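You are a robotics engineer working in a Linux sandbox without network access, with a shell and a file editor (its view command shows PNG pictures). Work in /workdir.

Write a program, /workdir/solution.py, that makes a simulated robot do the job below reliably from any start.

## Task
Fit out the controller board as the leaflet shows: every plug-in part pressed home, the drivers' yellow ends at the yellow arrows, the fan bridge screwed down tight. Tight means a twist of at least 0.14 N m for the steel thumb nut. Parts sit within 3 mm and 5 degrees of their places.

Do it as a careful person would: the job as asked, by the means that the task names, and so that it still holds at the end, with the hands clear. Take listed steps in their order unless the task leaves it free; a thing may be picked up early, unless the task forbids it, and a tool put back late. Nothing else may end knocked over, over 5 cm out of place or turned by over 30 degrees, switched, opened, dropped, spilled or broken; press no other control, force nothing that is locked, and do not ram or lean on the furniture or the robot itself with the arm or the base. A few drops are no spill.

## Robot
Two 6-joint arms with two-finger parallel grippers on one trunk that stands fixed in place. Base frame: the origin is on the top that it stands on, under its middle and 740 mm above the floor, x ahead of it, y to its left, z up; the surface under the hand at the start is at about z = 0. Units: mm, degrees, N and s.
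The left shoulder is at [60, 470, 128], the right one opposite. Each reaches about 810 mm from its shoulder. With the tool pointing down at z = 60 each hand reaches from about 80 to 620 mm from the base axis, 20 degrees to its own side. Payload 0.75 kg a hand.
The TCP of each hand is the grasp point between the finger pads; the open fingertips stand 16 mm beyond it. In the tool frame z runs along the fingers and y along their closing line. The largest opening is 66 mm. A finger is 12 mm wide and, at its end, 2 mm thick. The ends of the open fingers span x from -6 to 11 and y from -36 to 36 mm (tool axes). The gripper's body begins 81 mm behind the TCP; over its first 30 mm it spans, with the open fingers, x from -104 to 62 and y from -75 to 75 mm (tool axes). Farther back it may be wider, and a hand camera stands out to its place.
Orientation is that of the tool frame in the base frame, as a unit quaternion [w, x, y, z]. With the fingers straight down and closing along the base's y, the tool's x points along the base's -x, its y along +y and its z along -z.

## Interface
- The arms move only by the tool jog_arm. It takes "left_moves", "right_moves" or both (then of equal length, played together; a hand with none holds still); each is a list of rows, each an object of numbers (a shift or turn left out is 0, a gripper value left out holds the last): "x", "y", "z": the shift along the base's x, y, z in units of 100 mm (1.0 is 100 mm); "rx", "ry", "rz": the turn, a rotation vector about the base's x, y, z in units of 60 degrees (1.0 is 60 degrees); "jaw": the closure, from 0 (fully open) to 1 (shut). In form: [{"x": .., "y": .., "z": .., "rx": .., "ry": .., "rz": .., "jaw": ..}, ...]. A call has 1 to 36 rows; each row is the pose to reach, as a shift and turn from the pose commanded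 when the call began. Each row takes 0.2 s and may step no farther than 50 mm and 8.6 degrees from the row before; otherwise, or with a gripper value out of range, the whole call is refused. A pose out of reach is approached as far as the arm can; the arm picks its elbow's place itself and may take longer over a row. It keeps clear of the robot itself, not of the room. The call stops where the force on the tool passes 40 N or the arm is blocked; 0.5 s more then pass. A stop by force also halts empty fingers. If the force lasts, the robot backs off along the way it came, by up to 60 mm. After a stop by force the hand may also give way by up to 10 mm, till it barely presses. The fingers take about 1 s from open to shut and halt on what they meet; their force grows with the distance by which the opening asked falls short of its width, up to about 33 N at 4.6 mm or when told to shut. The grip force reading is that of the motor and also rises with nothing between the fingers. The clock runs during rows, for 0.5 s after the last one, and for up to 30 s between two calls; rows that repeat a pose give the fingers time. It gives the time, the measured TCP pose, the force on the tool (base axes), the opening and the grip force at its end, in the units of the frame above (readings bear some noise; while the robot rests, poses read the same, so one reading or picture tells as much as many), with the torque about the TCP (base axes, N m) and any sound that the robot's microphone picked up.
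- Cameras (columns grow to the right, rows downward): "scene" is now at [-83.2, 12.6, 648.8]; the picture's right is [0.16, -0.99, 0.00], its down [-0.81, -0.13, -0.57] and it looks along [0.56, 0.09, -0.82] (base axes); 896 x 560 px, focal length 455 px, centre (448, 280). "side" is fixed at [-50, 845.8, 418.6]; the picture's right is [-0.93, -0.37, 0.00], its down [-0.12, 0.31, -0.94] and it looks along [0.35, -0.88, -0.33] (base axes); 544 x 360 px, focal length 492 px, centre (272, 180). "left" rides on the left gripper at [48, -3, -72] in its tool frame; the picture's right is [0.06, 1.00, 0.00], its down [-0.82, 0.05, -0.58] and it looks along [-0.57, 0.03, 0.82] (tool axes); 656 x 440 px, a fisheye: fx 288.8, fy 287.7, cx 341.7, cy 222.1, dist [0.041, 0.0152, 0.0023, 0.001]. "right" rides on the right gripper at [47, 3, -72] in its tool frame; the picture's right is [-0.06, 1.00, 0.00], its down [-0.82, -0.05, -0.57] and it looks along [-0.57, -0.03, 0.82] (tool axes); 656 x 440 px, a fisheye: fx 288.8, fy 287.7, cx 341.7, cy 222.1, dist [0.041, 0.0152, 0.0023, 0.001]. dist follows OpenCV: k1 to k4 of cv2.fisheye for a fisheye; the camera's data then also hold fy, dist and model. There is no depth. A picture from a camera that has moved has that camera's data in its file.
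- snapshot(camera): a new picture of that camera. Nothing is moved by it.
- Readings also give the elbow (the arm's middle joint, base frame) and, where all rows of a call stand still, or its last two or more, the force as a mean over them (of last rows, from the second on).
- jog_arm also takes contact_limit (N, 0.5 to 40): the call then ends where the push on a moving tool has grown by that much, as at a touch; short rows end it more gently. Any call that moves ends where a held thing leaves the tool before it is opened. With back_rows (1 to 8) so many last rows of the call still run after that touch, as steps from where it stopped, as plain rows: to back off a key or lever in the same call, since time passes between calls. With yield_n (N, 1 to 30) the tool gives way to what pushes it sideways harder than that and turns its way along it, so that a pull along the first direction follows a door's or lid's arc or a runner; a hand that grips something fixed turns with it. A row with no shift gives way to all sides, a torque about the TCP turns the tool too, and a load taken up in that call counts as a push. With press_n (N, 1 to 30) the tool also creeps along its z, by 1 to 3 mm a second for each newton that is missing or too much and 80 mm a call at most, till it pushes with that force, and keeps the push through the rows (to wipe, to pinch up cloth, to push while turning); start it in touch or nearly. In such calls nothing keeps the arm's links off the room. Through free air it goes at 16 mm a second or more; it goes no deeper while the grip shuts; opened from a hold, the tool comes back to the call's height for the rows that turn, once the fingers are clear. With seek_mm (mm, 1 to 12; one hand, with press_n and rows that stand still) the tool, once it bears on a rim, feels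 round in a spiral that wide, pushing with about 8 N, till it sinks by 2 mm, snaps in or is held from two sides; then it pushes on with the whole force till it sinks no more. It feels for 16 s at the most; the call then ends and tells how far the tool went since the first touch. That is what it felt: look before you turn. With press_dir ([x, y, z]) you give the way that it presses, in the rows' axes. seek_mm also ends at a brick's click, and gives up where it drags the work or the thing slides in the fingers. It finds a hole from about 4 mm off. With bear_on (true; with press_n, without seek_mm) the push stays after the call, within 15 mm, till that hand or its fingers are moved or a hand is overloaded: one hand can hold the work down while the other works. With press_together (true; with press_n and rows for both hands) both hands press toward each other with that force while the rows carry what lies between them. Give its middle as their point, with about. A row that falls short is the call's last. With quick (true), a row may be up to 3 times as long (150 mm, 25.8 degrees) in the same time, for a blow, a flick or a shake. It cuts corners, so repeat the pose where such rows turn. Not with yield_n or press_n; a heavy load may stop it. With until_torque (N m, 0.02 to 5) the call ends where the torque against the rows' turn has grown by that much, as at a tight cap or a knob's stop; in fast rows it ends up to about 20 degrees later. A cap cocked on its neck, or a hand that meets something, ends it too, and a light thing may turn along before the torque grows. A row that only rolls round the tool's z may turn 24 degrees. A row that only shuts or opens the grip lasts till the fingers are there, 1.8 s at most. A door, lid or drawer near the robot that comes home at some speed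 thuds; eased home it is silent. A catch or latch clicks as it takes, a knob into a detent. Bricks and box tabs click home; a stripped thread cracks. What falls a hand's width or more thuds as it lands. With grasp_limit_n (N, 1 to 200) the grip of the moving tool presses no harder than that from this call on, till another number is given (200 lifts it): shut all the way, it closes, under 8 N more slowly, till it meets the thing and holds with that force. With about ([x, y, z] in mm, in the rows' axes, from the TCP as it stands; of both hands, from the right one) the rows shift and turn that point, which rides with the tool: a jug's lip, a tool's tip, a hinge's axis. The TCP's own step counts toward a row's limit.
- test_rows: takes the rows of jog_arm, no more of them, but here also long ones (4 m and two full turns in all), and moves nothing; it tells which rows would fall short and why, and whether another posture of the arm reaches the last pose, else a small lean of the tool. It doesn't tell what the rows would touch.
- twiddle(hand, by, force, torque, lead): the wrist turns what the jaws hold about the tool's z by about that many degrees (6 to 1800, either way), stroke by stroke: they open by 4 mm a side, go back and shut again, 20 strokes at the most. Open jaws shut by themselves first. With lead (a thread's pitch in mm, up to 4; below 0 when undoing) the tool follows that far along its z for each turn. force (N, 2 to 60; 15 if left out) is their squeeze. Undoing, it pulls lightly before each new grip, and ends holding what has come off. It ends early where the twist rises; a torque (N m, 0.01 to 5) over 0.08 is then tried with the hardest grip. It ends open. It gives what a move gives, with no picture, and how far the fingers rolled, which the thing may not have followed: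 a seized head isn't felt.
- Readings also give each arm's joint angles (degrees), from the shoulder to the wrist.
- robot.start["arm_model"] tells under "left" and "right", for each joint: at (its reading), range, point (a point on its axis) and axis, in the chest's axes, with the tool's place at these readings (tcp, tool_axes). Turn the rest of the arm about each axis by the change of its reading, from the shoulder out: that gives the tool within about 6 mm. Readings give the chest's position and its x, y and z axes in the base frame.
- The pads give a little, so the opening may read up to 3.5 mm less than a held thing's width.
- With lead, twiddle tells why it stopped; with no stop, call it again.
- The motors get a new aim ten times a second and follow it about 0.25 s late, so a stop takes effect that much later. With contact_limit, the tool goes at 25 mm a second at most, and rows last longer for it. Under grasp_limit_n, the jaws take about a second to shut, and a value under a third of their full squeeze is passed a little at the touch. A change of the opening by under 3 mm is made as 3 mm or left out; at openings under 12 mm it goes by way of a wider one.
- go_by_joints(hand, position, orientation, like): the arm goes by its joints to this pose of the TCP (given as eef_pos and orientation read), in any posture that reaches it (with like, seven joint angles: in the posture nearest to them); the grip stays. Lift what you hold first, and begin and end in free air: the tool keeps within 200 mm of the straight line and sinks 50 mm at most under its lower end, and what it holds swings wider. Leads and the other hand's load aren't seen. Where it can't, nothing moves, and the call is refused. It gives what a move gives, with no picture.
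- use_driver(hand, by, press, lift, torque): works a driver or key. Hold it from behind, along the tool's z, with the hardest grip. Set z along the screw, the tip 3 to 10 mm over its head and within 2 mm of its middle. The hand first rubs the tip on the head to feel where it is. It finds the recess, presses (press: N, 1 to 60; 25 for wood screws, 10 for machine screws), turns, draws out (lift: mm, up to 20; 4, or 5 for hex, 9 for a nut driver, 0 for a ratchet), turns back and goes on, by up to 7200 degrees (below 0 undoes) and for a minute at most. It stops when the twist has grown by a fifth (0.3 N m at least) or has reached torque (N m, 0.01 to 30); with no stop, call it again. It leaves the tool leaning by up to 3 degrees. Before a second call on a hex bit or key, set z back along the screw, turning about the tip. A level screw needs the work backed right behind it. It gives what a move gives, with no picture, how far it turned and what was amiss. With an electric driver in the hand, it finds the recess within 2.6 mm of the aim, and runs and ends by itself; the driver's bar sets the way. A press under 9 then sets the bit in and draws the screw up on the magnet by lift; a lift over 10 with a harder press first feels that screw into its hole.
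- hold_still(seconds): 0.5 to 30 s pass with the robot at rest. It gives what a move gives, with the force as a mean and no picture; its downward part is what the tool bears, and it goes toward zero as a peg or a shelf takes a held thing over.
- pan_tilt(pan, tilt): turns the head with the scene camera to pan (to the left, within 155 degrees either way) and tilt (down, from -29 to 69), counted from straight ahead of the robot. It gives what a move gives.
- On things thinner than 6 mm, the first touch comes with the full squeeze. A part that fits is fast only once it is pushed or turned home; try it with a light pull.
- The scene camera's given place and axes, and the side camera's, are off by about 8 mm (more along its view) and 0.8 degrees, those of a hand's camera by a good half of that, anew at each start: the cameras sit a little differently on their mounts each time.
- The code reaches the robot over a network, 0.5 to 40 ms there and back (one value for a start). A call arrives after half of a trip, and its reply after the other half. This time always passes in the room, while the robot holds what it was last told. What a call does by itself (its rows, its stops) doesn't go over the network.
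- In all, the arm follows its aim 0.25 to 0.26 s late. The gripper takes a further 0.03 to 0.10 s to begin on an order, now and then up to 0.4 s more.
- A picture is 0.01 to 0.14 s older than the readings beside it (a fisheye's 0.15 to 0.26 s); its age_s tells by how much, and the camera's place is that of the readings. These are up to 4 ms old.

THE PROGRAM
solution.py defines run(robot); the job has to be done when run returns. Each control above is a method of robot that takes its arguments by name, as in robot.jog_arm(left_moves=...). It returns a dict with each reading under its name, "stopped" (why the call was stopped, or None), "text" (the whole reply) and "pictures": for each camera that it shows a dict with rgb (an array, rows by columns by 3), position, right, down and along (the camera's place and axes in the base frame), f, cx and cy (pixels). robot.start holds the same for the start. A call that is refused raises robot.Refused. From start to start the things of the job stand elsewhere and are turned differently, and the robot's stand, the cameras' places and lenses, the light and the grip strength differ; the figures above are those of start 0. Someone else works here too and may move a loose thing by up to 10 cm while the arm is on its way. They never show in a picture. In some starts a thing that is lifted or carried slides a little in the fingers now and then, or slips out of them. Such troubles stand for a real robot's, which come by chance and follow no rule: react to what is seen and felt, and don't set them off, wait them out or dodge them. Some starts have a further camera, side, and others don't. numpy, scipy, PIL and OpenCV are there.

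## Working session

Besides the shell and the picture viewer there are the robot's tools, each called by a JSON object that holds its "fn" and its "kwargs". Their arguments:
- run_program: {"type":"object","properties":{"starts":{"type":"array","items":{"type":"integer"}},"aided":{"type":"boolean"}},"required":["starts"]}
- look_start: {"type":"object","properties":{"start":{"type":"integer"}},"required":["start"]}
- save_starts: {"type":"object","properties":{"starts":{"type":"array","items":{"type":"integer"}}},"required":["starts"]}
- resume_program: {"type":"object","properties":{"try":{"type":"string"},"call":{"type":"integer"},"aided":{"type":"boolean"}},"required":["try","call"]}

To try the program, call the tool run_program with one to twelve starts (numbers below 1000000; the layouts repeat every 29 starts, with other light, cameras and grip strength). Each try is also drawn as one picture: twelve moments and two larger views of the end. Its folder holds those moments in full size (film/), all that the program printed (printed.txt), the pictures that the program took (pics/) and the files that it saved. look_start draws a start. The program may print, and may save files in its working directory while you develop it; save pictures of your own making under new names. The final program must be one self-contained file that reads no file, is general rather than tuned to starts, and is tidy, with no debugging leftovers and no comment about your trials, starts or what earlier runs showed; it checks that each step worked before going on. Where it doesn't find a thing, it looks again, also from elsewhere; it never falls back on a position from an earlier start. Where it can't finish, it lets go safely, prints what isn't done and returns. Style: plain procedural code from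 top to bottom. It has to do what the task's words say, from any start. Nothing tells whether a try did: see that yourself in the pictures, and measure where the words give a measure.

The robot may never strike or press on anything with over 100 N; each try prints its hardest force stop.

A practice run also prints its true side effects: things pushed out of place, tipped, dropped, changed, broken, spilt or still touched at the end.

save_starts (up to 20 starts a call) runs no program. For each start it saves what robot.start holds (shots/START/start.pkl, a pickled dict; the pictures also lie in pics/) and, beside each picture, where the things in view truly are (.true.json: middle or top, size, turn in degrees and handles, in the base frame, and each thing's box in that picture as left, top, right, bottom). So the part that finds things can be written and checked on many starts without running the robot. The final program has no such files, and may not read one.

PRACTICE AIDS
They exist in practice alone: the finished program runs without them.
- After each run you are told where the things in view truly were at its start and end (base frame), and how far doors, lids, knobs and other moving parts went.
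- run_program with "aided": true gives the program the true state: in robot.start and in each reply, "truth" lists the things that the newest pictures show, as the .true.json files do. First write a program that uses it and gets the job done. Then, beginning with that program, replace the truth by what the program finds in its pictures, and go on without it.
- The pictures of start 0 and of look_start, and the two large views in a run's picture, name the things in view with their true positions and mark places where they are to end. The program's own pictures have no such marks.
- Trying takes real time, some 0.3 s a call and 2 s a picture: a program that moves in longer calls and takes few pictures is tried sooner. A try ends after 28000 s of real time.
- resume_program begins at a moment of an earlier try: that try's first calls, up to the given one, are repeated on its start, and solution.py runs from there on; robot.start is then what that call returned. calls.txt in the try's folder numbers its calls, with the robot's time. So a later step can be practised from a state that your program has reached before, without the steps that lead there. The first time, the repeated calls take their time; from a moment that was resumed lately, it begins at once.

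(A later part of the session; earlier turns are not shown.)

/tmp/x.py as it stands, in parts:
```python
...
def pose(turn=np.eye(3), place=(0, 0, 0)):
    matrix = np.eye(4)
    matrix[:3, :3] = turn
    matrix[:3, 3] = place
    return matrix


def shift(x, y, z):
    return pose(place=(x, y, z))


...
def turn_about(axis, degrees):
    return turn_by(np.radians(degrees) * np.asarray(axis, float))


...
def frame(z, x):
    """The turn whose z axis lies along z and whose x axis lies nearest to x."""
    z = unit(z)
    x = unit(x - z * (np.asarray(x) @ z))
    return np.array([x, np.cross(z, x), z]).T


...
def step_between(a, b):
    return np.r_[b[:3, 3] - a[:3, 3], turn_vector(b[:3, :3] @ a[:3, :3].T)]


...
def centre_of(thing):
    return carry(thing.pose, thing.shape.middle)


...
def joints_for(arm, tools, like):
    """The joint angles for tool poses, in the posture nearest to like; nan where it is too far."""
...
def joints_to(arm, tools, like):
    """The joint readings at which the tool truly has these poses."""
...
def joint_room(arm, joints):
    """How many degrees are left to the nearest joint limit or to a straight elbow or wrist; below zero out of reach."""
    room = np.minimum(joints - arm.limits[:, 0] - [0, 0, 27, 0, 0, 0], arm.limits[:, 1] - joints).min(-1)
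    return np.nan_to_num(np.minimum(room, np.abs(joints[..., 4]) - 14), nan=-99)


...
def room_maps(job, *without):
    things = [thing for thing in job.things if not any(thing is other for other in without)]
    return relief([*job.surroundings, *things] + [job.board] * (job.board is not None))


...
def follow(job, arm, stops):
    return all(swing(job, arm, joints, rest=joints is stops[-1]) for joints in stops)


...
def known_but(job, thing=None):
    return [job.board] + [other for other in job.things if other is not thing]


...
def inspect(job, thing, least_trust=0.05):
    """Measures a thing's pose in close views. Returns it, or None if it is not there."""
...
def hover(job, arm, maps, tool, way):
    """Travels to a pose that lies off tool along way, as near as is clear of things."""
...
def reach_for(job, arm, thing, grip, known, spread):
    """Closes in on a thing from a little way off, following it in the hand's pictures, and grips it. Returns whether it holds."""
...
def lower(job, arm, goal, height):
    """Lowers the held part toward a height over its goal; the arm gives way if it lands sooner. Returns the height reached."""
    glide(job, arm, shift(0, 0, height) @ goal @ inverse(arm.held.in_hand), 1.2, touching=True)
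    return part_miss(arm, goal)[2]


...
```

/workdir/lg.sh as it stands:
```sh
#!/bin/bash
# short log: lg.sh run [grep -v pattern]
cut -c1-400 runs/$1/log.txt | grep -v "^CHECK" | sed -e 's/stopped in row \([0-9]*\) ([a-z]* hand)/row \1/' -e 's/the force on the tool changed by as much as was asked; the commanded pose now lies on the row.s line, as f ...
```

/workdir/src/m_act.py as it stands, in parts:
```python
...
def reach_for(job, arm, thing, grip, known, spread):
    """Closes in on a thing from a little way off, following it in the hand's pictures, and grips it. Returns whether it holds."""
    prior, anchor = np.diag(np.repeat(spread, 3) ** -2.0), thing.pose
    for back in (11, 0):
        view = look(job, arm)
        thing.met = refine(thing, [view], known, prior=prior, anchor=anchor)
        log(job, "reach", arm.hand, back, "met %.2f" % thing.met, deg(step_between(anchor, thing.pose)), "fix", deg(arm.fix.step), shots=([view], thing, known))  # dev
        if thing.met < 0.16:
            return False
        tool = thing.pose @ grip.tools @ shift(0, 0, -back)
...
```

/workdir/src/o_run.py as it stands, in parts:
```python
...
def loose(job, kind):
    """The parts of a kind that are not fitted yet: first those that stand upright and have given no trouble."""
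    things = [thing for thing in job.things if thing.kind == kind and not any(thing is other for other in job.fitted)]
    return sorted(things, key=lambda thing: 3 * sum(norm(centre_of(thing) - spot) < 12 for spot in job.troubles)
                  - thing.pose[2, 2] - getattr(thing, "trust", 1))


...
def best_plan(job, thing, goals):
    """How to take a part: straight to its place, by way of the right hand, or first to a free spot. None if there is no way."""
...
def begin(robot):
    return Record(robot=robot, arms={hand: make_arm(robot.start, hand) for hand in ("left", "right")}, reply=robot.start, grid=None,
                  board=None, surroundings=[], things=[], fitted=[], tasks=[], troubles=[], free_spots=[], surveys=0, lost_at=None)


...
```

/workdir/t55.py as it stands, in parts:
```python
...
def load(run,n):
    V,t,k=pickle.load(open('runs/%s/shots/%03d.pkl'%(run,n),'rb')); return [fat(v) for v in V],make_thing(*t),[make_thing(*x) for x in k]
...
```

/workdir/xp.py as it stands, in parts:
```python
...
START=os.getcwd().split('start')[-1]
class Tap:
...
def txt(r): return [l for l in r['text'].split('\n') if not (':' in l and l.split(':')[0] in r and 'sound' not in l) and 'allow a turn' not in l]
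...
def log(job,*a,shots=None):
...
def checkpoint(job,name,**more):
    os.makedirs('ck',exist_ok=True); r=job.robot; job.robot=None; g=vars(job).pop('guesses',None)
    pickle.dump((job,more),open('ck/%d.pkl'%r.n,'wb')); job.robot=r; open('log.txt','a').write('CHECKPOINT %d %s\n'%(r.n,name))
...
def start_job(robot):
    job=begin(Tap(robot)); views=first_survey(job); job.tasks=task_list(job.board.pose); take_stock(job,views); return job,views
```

View /workdir/v/shots.png

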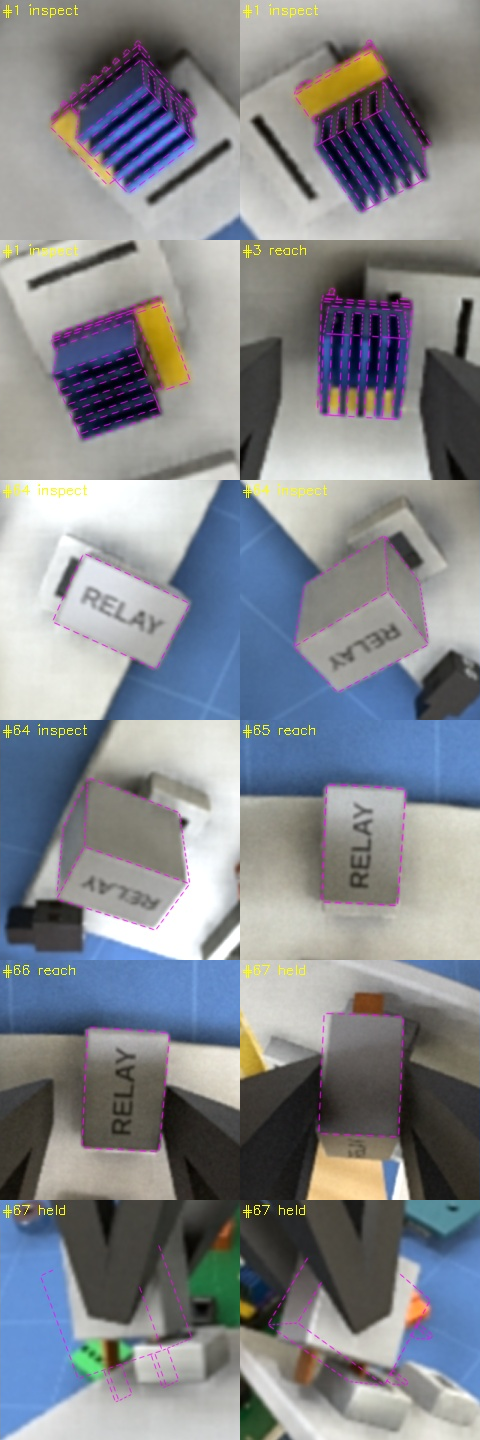

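View /workdir/v/b.png

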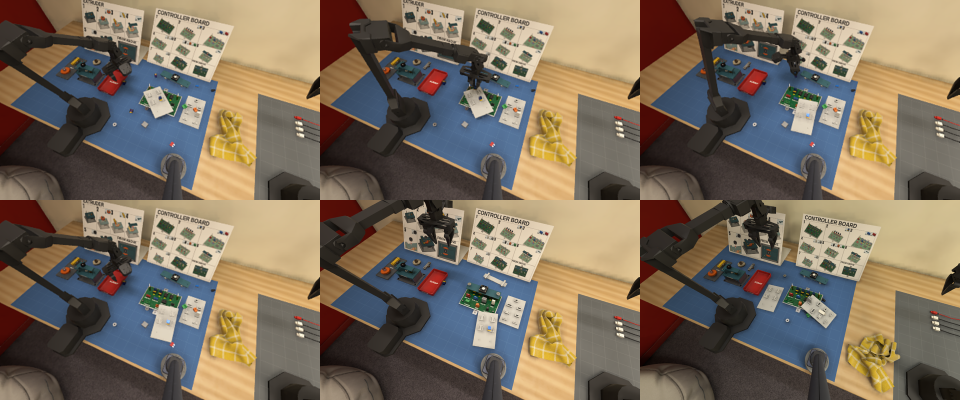

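```bash
cd /workdir; L() { ./lg.sh "$@" | sed 's/the force on the tool passed its limit at/FORCE/; s/(the readings.*//'; }; L 031_start43 "REFUSED\|lined\|push " 150 | awk '/=== task 13/,/done 13/' | head -24; echo; L 031_start24 "REFUSED\|push " 150 | grep -B14 -m1 FORCE;  L 031_start24 "REFUSED\|push " 130 | grep -A45 -m1 FORCE
```

```text
2333/1634/256 === task 13 nut 
2382/1689/275 stock [('driver', 0.39, 'ok'), ('driver', 0.39, 'ok'), ('driver', 0.34, 'ok'), ('driver', 0.37, 'ok'), ('blue fuse', 0.11, 'ok'), ('red 
2409/1700/277 inspect nut trust 0.03 met 0.53 true [321.0, 250.0, 61.0] yaw 48.0 tilt 0, off [-46.5 -5.2 -55.2] tilt 164 #121
2424/1712/281 search near [272. 251. 9.] [('nut', '0.05', 'true [253.0, 13.0, 129.0] yaw -31.0 tilt 41, off [ -38.2 26.4 -118.9] tilt 136')] 
2439/1724/283 inspect nut trust -0.01 met 0.19 true [253.0, 13.0, 129.0] yaw -31.0 tilt 41, off [ -23. 24.2 -119.4] tilt 98 #122
2459/1740/290 search near [216. 43. 10.] [('nut', '0.03', 'true [253.0, 13.0, 129.0] yaw -31.0 tilt 41, off [ 54.8 6. -118.5] tilt 55')] 
2475/1749/292 inspect nut trust -0.00 met 0.24 true [253.0, 13.0, 129.0] yaw -31.0 tilt 41, off [ 47.5 10.2 -119.7] tilt 100 #123
2489/1761/296 search near [309. 23. 10.] [('nut', '0.08', 'true [278.0, 351.0, 13.0] yaw 96.0 tilt 0, off [-19.1 -53.8 -1.3] tilt 144')] 
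2502/1770/298 inspect nut trust 0.01 met 0.27 true [278.0, 351.0, 13.0] yaw 96.0 tilt 0, off [-19.8 -45.7 -3.8] tilt 77 #124
2516/1782/301 search near [260. 301. 12.] [] 
2570/1839/319 stock [('driver', 0.39, 'ok'), ('driver', 0.39, 'ok'), ('driver', 0.34, 'ok'), ('driver', 0.37, 'ok'), ('blue fuse', 0.11, 'ok'), ('red 
2594/1848/321 inspect nut trust 0.03 met 0.56 true [321.0, 250.0, 61.0] yaw 48.0 tilt 0, off [-86.4 -23.3 -50.6] tilt 80 #125
2609/1860/327 search near [237. 235. 9.] [('nut', '0.04', 'true [253.0, 13.0, 129.0] yaw -31.0 tilt 41, off [ -40.2 -36.6 -116.9] tilt 62')] 
2622/1869/329 inspect nut trust 0.01 met 0.35 true [253.0, 13.0, 129.0] yaw -31.0 tilt 41, off [ -24.9 -42.4 -120.3] tilt 83 #126
2637/1881/334 search near [214. -20. 12.] [('nut', '0.03', 'true [321.0, 250.0, 61.0] yaw 48.0 tilt 0, off [ 105.2 -158.6 -54.6] tilt 57')] 
2652/1890/336 inspect nut trust 0.00 met 0.26 true [321.0, 250.0, 61.0] yaw 48.0 tilt 0, off [ 109.9 -145.8 -51.2] tilt 90 #127
2666/1902/340 search near [427. 95. 6.] [] 
2724/1960/359 stock [('driver', 0.39, 'ok'), ('driver', 0.39, 'ok'), ('driver', 0.34, 'ok'), ('driver', 0.37, 'ok'), ('blue fuse', 0.11, 'ok'), ('red 
2749/1969/362 inspect nut trust 0.04 met 0.62 true [135.0, 184.0, 7.0] yaw 20.0 tilt 0, off [92.1 45.5 0.9] tilt 69 #128
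2764/1981/368 search near [227. 234. 11.] [('nut', '0.04', 'true [253.0, 13.0, 129.0] yaw -31.0 tilt 41, off [ -38.7 32.2 -117.6] tilt 51')] 
2780/1990/370 inspect nut trust -0.01 met 0.17 true [253.0, 13.0, 129.0] yaw -31.0 tilt 41, off [ -29.3 19.2 -116.6] tilt 110 #129
2795/2002/375 search near [215. 49. 11.] [('nut', '0.03', 'true [135.0, 184.0, 7.0] yaw 20.0 tilt 0, off [ 92. -65.1 -0. ] tilt 72')] 
2809/2011/376 inspect nut trust 0.04 met 0.68 true [135.0, 184.0, 7.0] yaw 20.0 tilt 0, off [ 92.7 -65.1 -1.8] tilt 70 #130
2823/2023/381 search near [228. 123. 7.] [('nut', '0.13', 'true [253.0, 13.0, 129.0] yaw -31.0 tilt 41, off [ 36.9 83. -91.8] tilt 83')] 

1730/1235/198 meeting [280. -10. 115.] slants 56.0 59.0 worth 1.30 hold 1.00 
1733/1240/199 held right met 0.65 trust 0.24 gap 5.4 moved [ 0.3 -0.2 2.4 2.3 1.6 -0. ] true [275.0, -10.0, 122.0] yaw -62.0 tilt 58, off [-0.6 0.4 -0
1733/1241/199 reach left 11 met 0.62 [-0.4 -0.2 0. 0.1 -0.2 -0.5] fix [-0.5 0.1 -0. 0.1 -0.1 -0. ] #93
1738/1245/199 reach left 0 met 0.64 [-0.7 0.1 0.2 0.3 -0.6 -1.1] fix [-0.5 0.6 0. -0. -0.1 0. ] #94
1740/1246/199 at grip [0.34 0.39 0.21] gap 17.4 F [-0.4, 0.5, -0.4] 
1741/1247/199 shut 10.8 of 11.8 
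1766/1267/201 held left met 0.51 trust 0.13 gap 10.8 moved [ 1.1 -0.2 -0.3 0.5 3. 1.5] true [243.0, 10.0, 130.0] yaw 163.0 tilt 42, off [-0.4 -0. -0.3
1766/1267/201 goal slant 3 room 3.0 
1777/1275/201 lined 12.1 [ 0.46 -0.28 1.21] 0.2 deg fix [-0.2 -0.2 -0. 0.1 0. 0.1] 
1784/1281/202 lined 9.299999999999999 [ 0.31 0.59 -0.27] 0.1 deg fix [ 0.1 -0.2 0.2 0. 0.2 -0.1] 
1786/1282/202 lowered to 4.1 [-0.4 -0.13 6.76] F [-1.0, 1.8, 2.5] 
1789/1283/202 nudged [-0.31 -0.08 6.27] [1.9, -3.1, 10.7] 
1800/1284/202 stop left row 10: SANK [-0.4, 0.3, 0.6] 
1800/1286/202 looked [0.15 0.08 1.07] 
1823/1294/202 stop left row 11: FORCE 40 N 
1823/1294/202 stop left row 11: FORCE 40 N 
1824/1297/202 pushed [ 0.09 -0.13 -3.25] 
1829/1301/202 left true [241.0, 115.0, 25.0] yaw 91.0 tilt 1, off [-0.4 -0.2 -0.2] tilt 0 
1838/1310/204 inspect black plug trust 0.03 met 0.36 ok #96
1838/1311/204 SEAT black plug felt 0.0 aside 0.3 up 0.3 turn 2.2 true [241.0, 115.0, 25.0] yaw 91.0 tilt 1, off [-0.3 0.1 0.1] til
1838/1311/204 done 10 black plug True rss 310 
1838/1311/204 === task 11 bridge 
1849/1320/208 inspect bridge trust 0.11 met 0.41 ok #97
1849/1320/210 plan left worth 2.59 hold 1.00 margin 3.0 slant 5 width 39.2 up [0.02 0.09 1. ] 
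1857/1323/210 reach left 11 met 0.59 [ 0.3 0.1 -0.4 0.1 0.3 0. ] fix [-0. -0.2 -0.1 0.1 -0. 0.1] #98
1864/1329/211 reach left 0 met 0.58 [ 0.3 0.1 -0.3 0.1 0.2 0.1] fix [ 0.3 -0.1 0.1 -0. 0.1 -0. ] #99
1870/1333/211 at grip [-1.25 -0.81 0.01] gap 48.0 F [-2.2, 1.8, -1.2] 
1871/1334/211 shut 39.0 of 39.2 
1874/1336/211 held bridge met 0.58 gap 39.0 moved [-0.3 0. -0.5 0.1 -0.2 -0. ] #100
1874/1336/211 goal slant 0 room 3.0 
1876/1339/211 held bridge met 0.59 gap 39.0 moved [ 0. 0. 0.3 -0.1 0.2 0. ] #101
1878/1340/211 lined 23.799999999999997 [ 0.45 0.22 -0.09] 0.1 deg fix [-0. -0.1 0. 0. -0. -0. ] 
1878/1341/212 held bridge met 0.61 gap 39.0 moved [ 0. 0. -0.1 -0. -0.1 -0. ] #102
1886/1346/212 lined 20.799999999999997 [ 1.13 -1.55 1.31] 0.8 deg fix [-0.1 -0.2 -0. 0. -0.1 0. ] 
1886/1347/212 held bridge met 0.57 gap 39.0 moved [ 0.1 -0. 0.1 0. 0.2 -0.1] #103
1893/1352/212 lined 20.299999999999997 [-0.34 0.19 -0.25] 0.2 deg fix [ 0.1 -0.3 -0.1 -0.1 -0.1 0. ] 
1895/1353/212 lowered to 14.8 [ 0.25 0.09 15.59] F [-2.5, 2.1, -2.8] 
1895/1354/212 held bridge met 0.61 gap 39.0 moved [-0.1 -0. -0. -0. -0.3 0.1] #104
1897/1355/212 lowered to 10.8 [ 0.25 0.48 11.14] F [-1.7, 1.0, -1.8] 
1900/1356/212 lowered to -1.0 [ 1.17 0.12 -0.4 ] F [1.3, -0.9, 0.0] 
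1904/1360/212 left true [321.0, 170.0, 59.0] yaw -90.0 tilt 0, off [-0.4 -0.2 -0.8] tilt 0 
1914/1369/214 inspect bridge trust 0.19 met 0.49 ok #105
1914/1370/214 SEAT bridge felt 0.0 aside 0.6 up -0.1 turn 0.3 true [321.0, 170.0, 59.0] yaw -90.0 tilt 0, off [ 0.1 -0.4 -0.8] til
1914/1370/214 done 11 bridge True rss 310 
1914/1370/214 === task 12 nut 
1933/1380/215 inspect nut trust 0.57 met 0.82 ok #106
1933/1380/215 plan left worth 2.63 hold 0.94 margin 3.0 slant 1 width 19.6 up [-0.01 0.01 1. ] 
1939/1384/215 reach left 11 met 0.86 [ 0. 0. 0.3 0.2 0. -0. ] fix [-0. -0. 0.1 -0. 0.1 0. ] #107
1946/1390/215 reach left 0 met 0.78 [-0. 0. 0.2 0.3 -0.1 0. ] fix [-0.1 -0. 0.1 -0. 0. -0. ] #108
1952/1398/216 at grip [ -5.45 -29.6 -9.32] gap 29.1 F [0.6, -2.4, -1.3] 
1954/1400/216 take failed 
1957/1402/216 swing stopped left stopped (left hand): FORCE 54 N 
1968/1415/218 inspect nut trust 0.14 met 0.58 ok #109
1968/1415/218 plan left worth 2.55 hold 0.94 margin 3.0 slant 28 width 19.6 up [-0.41 0.24 0.88] 
1973/1417/219 swing stopped left stopped (left hand): FORCE 48 N 
1973/1417/219 no way to hover left 
1973/1417/219 take failed 
1977/1420/219 stop left row 11: FORCE 49 N 
1978/1421/219 swing stopped left row 11: FORCE 49 N 
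1989/1431/220 inspect nut trust 0.49 met 0.74 ok #110
1989/1431/220 plan left worth 2.63 hold 0.94 margin 3.0 slant 0 width 19.6 up [ 0. -0.01 1. ] 
```

```bash
cd /workdir; cat > t71.py <<'E'
from xp import *
for run,n,ck in (('031_start21',165,1869),('031_start21',176,1869),('031_start21',179,1869),('031_start24',108,1370)):
    V,(k,p),K=pickle.load(open(f'runs/{run}/shots/{n:03d}.pkl','rb')); job,_=pickle.load(open(f'runs/{run}/ck/{ck}.pkl','rb')); a=job.arms['left']
    v=V[0]; print(run,n,p[:3,3].round(),'tool',v.tool[:3,3].round(),'x',v.tool[:3,0].round(2),'z',v.tool[:3,2].round(2),'q',joints_to(a,v.tool,UPRIGHT_WRIST).round(),'r',norm((v.tool[:3,3]-a.shoulder)[:2]).round())
print(a.limits,a.links,a.leads.T)
for s in (22,25,27,28,44,29,43):
    f=max(glob.glob(f'runs/031_start{s}/ck/*.pkl'),key=lambda f:int(os.path.basename(f)[:-4])); job,_=pickle.load(open(f,'rb'))
    print(s,[a.leads.T.ravel().round(2).tolist() for a in job.arms.values()])
E
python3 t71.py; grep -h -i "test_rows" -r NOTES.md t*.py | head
```

```text
031_start21 165 [132. 353.   0.] tool [134. 355.  96.] x [-0.64  0.77  0.  ] z [-0.02 -0.01 -1.  ] q [  57. -119.  138.    3.   70.    6.] r 137.0
031_start21 176 [132. 353.   0.] tool [131. 361.  46.] x [-0.69  0.7   0.2 ] z [-0.18  0.11 -0.98] q [  52. -103.  141.    7.   63.    4.] r 130.0
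031_start21 179 [133. 353.  -0.] tool [161. 342.  65.] x [-0.99  0.16  0.02] z [-0.04 -0.13 -0.99] q [  44. -111.  141.   11.   57.   30.] r 163.0
031_start24 108 [134. 326.   0.] tool [123. 347.  31.] x [-0.32  0.94  0.09] z [-0.09  0.06 -0.99] q [  58. -102.  144.    5.   57.  -13.] r 138.0
[[-174.99  175.01]
 [-182.78   -8.78]
 [  -9.22  166.78]
 [-175.03  174.97]
 [-105.02  125.98]
 [-174.98  175.02]] [0, np.float64(305.8914513352736), np.float64(300.04722961560566), 0, 0, np.float64(199.8052051374037)] [[-0.   -1.03 -0.4  -0.03  0.01  0.02]
 [ 0.1   0.91  0.42 -0.04  0.18  0.06]]
22 [[0.09, -1.41, -0.31, 0.03, 0.04, 0.13, 0.14, 0.96, 0.33, 0.14, 0.07, 0.15], [-0.04, -0.88, -0.34, 0.0, 0.07, -0.07, 0.1, 0.77, 0.42, 0.34, 0.05, 0.08]]
25 [[-0.01, -1.26, -0.23, 0.03, -0.06, 0.01, 0.16, 1.01, 0.27, -0.03, 0.09, 0.13], [0.07, -0.85, -0.29, -0.2, -0.03, -0.14, 0.2, 0.74, 0.26, 0.15, 0.16, -0.07]]
27 [[-0.03, -1.09, -0.32, 0.05, 0.01, -0.01, 0.12, 0.86, 0.42, 0.2, 0.25, 0.0], [0.11, -0.87, -0.3, -0.19, 0.09, -0.0, 0.22, 0.92, 0.36, 0.23, 0.08, 0.14]]
28 [[0.01, -1.15, -0.29, 0.11, 0.04, 0.0, 0.14, 0.81, 0.41, 0.05, 0.19, 0.07], [-0.04, -0.87, -0.29, -0.06, -0.11, 0.01, 0.09, 0.65, 0.36, 0.37, 0.1, 0.27]]
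44 [[0.07, -1.22, -0.34, -0.06, 0.08, -0.04, 0.2, 0.89, 0.34, -0.05, 0.15, 0.22], [-0.01, -0.87, -0.36, -0.12, 0.07, -0.1, 0.12, 0.67, 0.37, 0.18, 0.17, 0.12]]
29 [[-0.04, -1.07, -0.37, 0.09, -0.07, -0.09, 0.12, 0.92, 0.4, 0.23, 0.06, 0.02], [0.13, -0.76, -0.44, -0.22, 0.03, 0.25, 0.17, 0.77, 0.49, 0.19, 0.1, 0.27]]
43 [[-0.04, -0.77, -0.43, -0.01, 0.11, -0.1, 0.07, 0.91, 0.35, 0.02, 0.06, 0.16], [-0.01, -0.94, -0.35, -0.06, 0.05, -0.01, 0.14, 0.84, 0.44, 0.29, 0.14, 0.05]]
```

```bash
cd /workdir; cat > solution.py <<'E'
import sys; sys.path.insert(0,'/workdir')
from xp import *
def rows_to(arm,tools):
    return [dict(zip(("x","y","z","rx","ry","rz"),(step_between(arm.command,t)/np.repeat([100,np.radians(60)],3)).tolist())) for t in tools]
def selfmap(robot):
    job=begin(Tap(robot)); arm=job.arms['left']; out=open('map.txt','w')
    follow(job,arm,[arm.home])
    first=pose(frame(-Z,-X),(260,300,120)); follow(job,arm,[joints_for(arm,first,UPRIGHT_WRIST)])
    n=0
    for bearing in (-58,):
      way=turn_about(Z,bearing)@X
      for tilt in (0,20,40,-20):
        for yaw in range(-180,180,45):
            res=[]
            for r in range(260,90,-15):
                turn=turn_about(np.cross(Z,way),tilt)@turn_about(Z,bearing+180+yaw)@frame(-Z,X)
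                tool=pose(turn,arm.shoulder*[1,1,0]+r*way+5*Z-turn@TIP)
                q=joints_for(arm,tool,UPRIGHT_WRIST)
                if joint_room(arm,q)<0: res.append('%d:lim'%r); break
                mid=pose(turn,(260,300,120))
                try: rep=robot.test_rows(left_moves=rows_to(arm,[mid,shift(0,0,60)@tool,tool]))
                except robot.Refused as e: res.append(str(e)); break
                t=' '.join(txt(rep))
                if n<2: out.write(repr({k:v for k,v in rep.items() if k!='pictures'})+'\n'); n+=1
                if 'short' in t and 'no row' not in t.lower() : res.append('%d q%s %s'%(r,q.round(),t[:260])); break
            out.write('%d tilt %d yaw %d %s\n'%(bearing,tilt,yaw,res)); out.flush()
def wedge(robot):
    job,views=start_job(robot); kind,spot=('driver',(289,333)) if START=='26' else ('relay',(441,-4))
    thing=min(loose(job,kind),key=lambda t:norm(centre_of(t)[:2]-spot)); thing=inspect(job,thing)
    goals=[g for k,g in job.tasks if k==kind][0]; plan=best_plan(job,thing,goals); arm=plan.arm
    holder=min([t for t in job.things if 'holder' in t.kind],key=lambda t:norm(centre_of(t)-centre_of(thing)))
    log(job,'in holder',(inverse(holder.pose)@thing.pose).round(2).tolist())
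    tool=thing.pose@plan.pick.tools; hover(job,arm,room_maps(job),tool,-tool[:3,2])
    log(job,reach_for(job,arm,thing,plan.pick,known_but(job,thing),(0.6,0.015)))
    checkpoint(job,'gripped',thing=thing,holder=holder,hand=arm.hand)
def run(robot):
    (selfmap if START=='21' else wedge)(robot)
E
echo ok
```

```text
ok
```

{"fn": "run_program", "kwargs": {"starts": [21,26,63], "aided": true}}

```text
start 21: the program ran to its end; ended at 16 s after 340 calls; force stops 0; side effects: none; picture: runs/032_start21/film.png
truly, at the start (base frame, mm): fan bridge middle [458.0, 210.0, 23.0], turned -76.0 degrees; stepper driver middle [290.0, 374.0, 18.0], turned -90.0 degrees; stepper driver middle [287.0, 347.0, 14.0], turned 82.0 degrees; stepper driver middle [452.0, 346.0, 12.0], turned -39.0 degrees; stepper driver middle [342.0, 284.0, 8.0], turned -23.0 degrees; red fuse middle [180.0, 99.0, 3.0], turned -157.0 degrees; blue fuse middle [301.0, 13.0, 9.0], turned 124.0 degrees; grey relay middle [432.0, -86.0, 8.0], turned 93.0 degrees; memory stick middle [282.0, -20.0, 28.0], turned -93.0 degrees; green terminal plug middle [236.0, 7.0, 12.0], turned -55.0 degrees; orange terminal plug middle [253.0, -39.0, 12.0], turned -147.0 degrees; black terminal plug middle [368.0, -102.0, 5.0], turned -86.0 degrees; steel thumb nut middle [196.0, 220.0, 7.0], turned 172.0 degrees; steel thumb nut middle [142.0, 247.0, 7.0], turned 56.0 degrees; driver holder middle [290.0, 348.0, 6.0], turned -90.0 degrees; red scrap tray middle [295.0, 472.0, 12.0], turned -90.0 degrees
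truly, at the end (base frame, mm): fan bridge middle [458.0, 210.0, 23.0], turned -76.0 degrees; stepper driver middle [290.0, 374.0, 18.0], turned -90.0 degrees; stepper driver middle [287.0, 347.0, 14.0], turned 82.0 degrees; stepper driver middle [452.0, 346.0, 12.0], turned -39.0 degrees; stepper driver middle [342.0, 284.0, 8.0], turned -23.0 degrees; red fuse middle [180.0, 99.0, 3.0], turned -157.0 degrees; blue fuse middle [301.0, 13.0, 9.0], turned 124.0 degrees; grey relay middle [432.0, -86.0, 8.0], turned 93.0 degrees; memory stick middle [282.0, -20.0, 28.0], turned -93.0 degrees; green terminal plug middle [236.0, 7.0, 12.0], turned -55.0 degrees; orange terminal plug middle [253.0, -39.0, 12.0], turned -147.0 degrees; black terminal plug middle [368.0, -102.0, 5.0], turned -86.0 degrees; steel thumb nut middle [196.0, 220.0, 7.0], turned 172.0 degrees; steel thumb nut middle [142.0, 247.0, 7.0], turned 56.0 degrees; driver holder middle [290.0, 348.0, 6.0], turned -90.0 degrees; red scrap tray middle [295.0, 472.0, 12.0], turned -90.0 degrees

start 26: the program ran to its end; ended at 113 s after 85 calls; force stops 0; side effects: ctl driver is still touched; picture: runs/032_start26/film.png
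truly, at the start (base frame, mm): fan bridge middle [454.0, 146.0, 23.0], turned -100.0 degrees; stepper driver middle [289.0, 333.0, 19.0], turned -90.0 degrees; stepper driver middle [164.0, 281.0, 12.0], turned 100.0 degrees; stepper driver middle [314.0, 412.0, 10.0], turned 94.0 degrees; stepper driver middle [435.0, 264.0, 12.0], turned -60.0 degrees; red fuse middle [89.0, 33.0, 3.0], turned 164.0 degrees; blue fuse middle [458.0, 12.0, 3.0], turned 106.0 degrees; grey relay middle [127.0, 190.0, 8.0], turned -14.0 degrees; memory stick middle [268.0, -34.0, 28.0], turned -90.0 degrees; green terminal plug middle [295.0, 40.0, 12.0], turned 53.0 degrees; orange terminal plug middle [297.0, -17.0, 12.0], turned 135.0 degrees; black terminal plug middle [464.0, -80.0, 5.0], turned -58.0 degrees; steel thumb nut middle [70.0, 320.0, 7.0], turned 148.0 degrees; steel thumb nut middle [210.0, 215.0, 9.0], turned 156.0 degrees; black thumb nut middle [280.0, 630.0, 94.0], turned -90.0 degrees; motor pinion middle [280.0, 595.0, 60.0], turned to 0.0 degrees (shut 0.0, open 360.0)
truly, at the end (base frame, mm): fan bridge middle [454.0, 146.0, 23.0], turned -100.0 degrees; stepper driver middle [289.0, 332.0, 19.0], turned -90.0 degrees; stepper driver middle [164.0, 281.0, 12.0], turned 100.0 degrees; stepper driver middle [314.0, 412.0, 10.0], turned 94.0 degrees; stepper driver middle [435.0, 264.0, 12.0], turned -60.0 degrees; red fuse middle [89.0, 33.0, 3.0], turned 164.0 degrees; blue fuse middle [458.0, 12.0, 3.0], turned 106.0 degrees; grey relay middle [127.0, 190.0, 8.0], turned -14.0 degrees; memory stick middle [268.0, -34.0, 28.0], turned -90.0 degrees; green terminal plug middle [295.0, 40.0, 12.0], turned 53.0 degrees; orange terminal plug middle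 [297.0, -17.0, 12.0], turned 135.0 degrees; black terminal plug middle [464.0, -80.0, 5.0], turned -58.0 degrees; steel thumb nut middle [70.0, 320.0, 7.0], turned 148.0 degrees; steel thumb nut middle [210.0, 215.0, 9.0], turned 156.0 degrees; driver holder middle [290.0, 347.0, 6.0], turned -90.0 degrees; red scrap tray middle [295.0, 472.0, 12.0], turned -90.0 degrees
truly, parts that move: motor pinion turns from 0 (shut) to 360 (open) degrees: 0 at the start, 0 to 0 on the way, 0 at the end

start 63: the program ran to its end; ended at 114 s after 86 calls; force stops 0; side effects: ctl relay is still touched; picture: runs/032_start63/film.png
truly, at the start (base frame, mm): fan bridge middle [460.0, 165.0, 23.0], turned -99.0 degrees; stepper driver middle [227.0, 372.0, 18.0], turned -85.0 degrees; stepper driver middle [170.0, 298.0, 14.0], turned -52.0 degrees; stepper driver middle [478.0, 347.0, 12.0], turned 15.0 degrees; stepper driver middle [309.0, 315.0, 14.0], turned 58.0 degrees; red fuse middle [182.0, -30.0, 3.0], turned 163.0 degrees; blue fuse middle [386.0, 263.0, 3.0], turned 136.0 degrees; grey relay middle [441.0, -4.0, 24.0], turned -4.0 degrees; memory stick middle [343.0, -25.0, 28.0], turned -94.0 degrees; green terminal plug middle [197.0, 98.0, 6.0], turned -35.0 degrees; orange terminal plug middle [392.0, 0.0, 12.0], turned 79.0 degrees; black terminal plug middle [447.0, 41.0, 11.0], turned 58.0 degrees; steel thumb nut middle [130.0, 197.0, 7.0], turned -54.0 degrees; steel thumb nut middle [403.0, 339.0, 7.0], turned 177.0 degrees; red scrap tray middle [295.0, 472.0, 12.0], turned -90.0 degrees; motor pinion middle [280.0, 595.0, 60.0], turned to 0.0 degrees (shut 0.0, open 360.0)
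truly, at the end (base frame, mm): fan bridge middle [460.0, 165.0, 23.0], turned -99.0 degrees; stepper driver middle [227.0, 372.0, 18.0], turned -85.0 degrees; stepper driver middle [170.0, 298.0, 14.0], turned -52.0 degrees; stepper driver middle [478.0, 347.0, 12.0], turned 15.0 degrees; stepper driver middle [309.0, 315.0, 14.0], turned 58.0 degrees; red fuse middle [182.0, -30.0, 3.0], turned 163.0 degrees; blue fuse middle [386.0, 263.0, 3.0], turned 136.0 degrees; grey relay middle [441.0, -3.0, 24.0], turned -3.0 degrees; memory stick middle [343.0, -24.0, 28.0], turned -93.0 degrees; green terminal plug middle [197.0, 98.0, 6.0], turned -35.0 degrees; orange terminal plug middle [393.0, 1.0, 12.0], turned 79.0 degrees; black terminal plug middle [447.0, 42.0, 11.0], turned 97.0 degrees; steel thumb nut middle [130.0, 197.0, 7.0], turned -54.0 degrees; steel thumb nut middle [403.0, 339.0, 7.0], turned 177.0 degrees; plug holder middle [366.0, 0.0, 8.0], turned -93.0 degrees; bridge rest middle [460.0, 165.0, 6.0], turned -99.0 degrees
truly, parts that move: motor pinion turns from 0 (shut) to 360 (open) degrees: 0 at the start, 0 to 0 on the way, 0 at the end
```

```bash
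cd /workdir; wc -l src/*; ls runs | tail -20; cat runs/032_start21/map.txt | cut -c1-400 | head -60
```

```text
   242 src/a_geometry.py
   166 src/b_models.py
   145 src/c_arm.py
    77 src/d_grid.py
    84 src/e_edges.py
   256 src/f_search.py
   118 src/g_look.py
   139 src/h_move.py
   170 src/i_room.py
    98 src/j_travel.py
   236 src/k_find.py
    51 src/k_survey.py
   167 src/l_plan.py
   290 src/m_act.py
   235 src/n_fit.py
   137 src/o_run.py
  2611 total
030_start17
030_start18
030_start19
030_start20
030_start9
031_start21
031_start22
031_start23
031_start24
031_start25
031_start26
031_start27
031_start28
031_start29
031_start43
031_start44
031_start63
032_start21
032_start26
032_start63
-58 tilt 0 yaw -180 ['260:lim']
{'stopped': None, 'text': 'left hand would fall short: row 1, 2, 3 (row 1: joint 6 at its end (1 is at the shoulder); short by 2.0 mm and 32.0 degrees; another posture of the arm reaches the last pose)', 'left hand would fall short': 'row 1, 2, 3 (row 1: joint 6 at its end (1 is at the shoulder); short by 2.0 mm and 32.0 degrees; another posture of the arm reaches the last pose)', 'truth': [{'name
{'stopped': None, 'text': 'left hand would fall short: row 1, 2, 3 (row 1: joint 6 at its end (1 is at the shoulder); short by 2.0 mm and 32.0 degrees; another posture of the arm reaches the last pose)', 'left hand would fall short': 'row 1, 2, 3 (row 1: joint 6 at its end (1 is at the shoulder); short by 2.0 mm and 32.0 degrees; another posture of the arm reaches the last pose)', 'truth': [{'name
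-58 tilt 0 yaw -135 []
-58 tilt 0 yaw -90 []
-58 tilt 0 yaw -45 []
-58 tilt 0 yaw 0 []
-58 tilt 0 yaw 45 []
-58 tilt 0 yaw 90 []
-58 tilt 0 yaw 135 []
-58 tilt 20 yaw -180 ['260:lim']
-58 tilt 20 yaw -135 []
-58 tilt 20 yaw -90 []
-58 tilt 20 yaw -45 []
-58 tilt 20 yaw 0 []
-58 tilt 20 yaw 45 []
-58 tilt 20 yaw 90 []
-58 tilt 20 yaw 135 []
-58 tilt 40 yaw -180 ['260:lim']
-58 tilt 40 yaw -135 []
-58 tilt 40 yaw -90 []
-58 tilt 40 yaw -45 []
-58 tilt 40 yaw 0 []
-58 tilt 40 yaw 45 []
-58 tilt 40 yaw 90 []
-58 tilt 40 yaw 135 []
-58 tilt -20 yaw -180 ['260:lim']
-58 tilt -20 yaw -135 []
-58 tilt -20 yaw -90 []
-58 tilt -20 yaw -45 []
-58 tilt -20 yaw 0 []
-58 tilt -20 yaw 45 []
-58 tilt -20 yaw 90 []
-58 tilt -20 yaw 135 []
```

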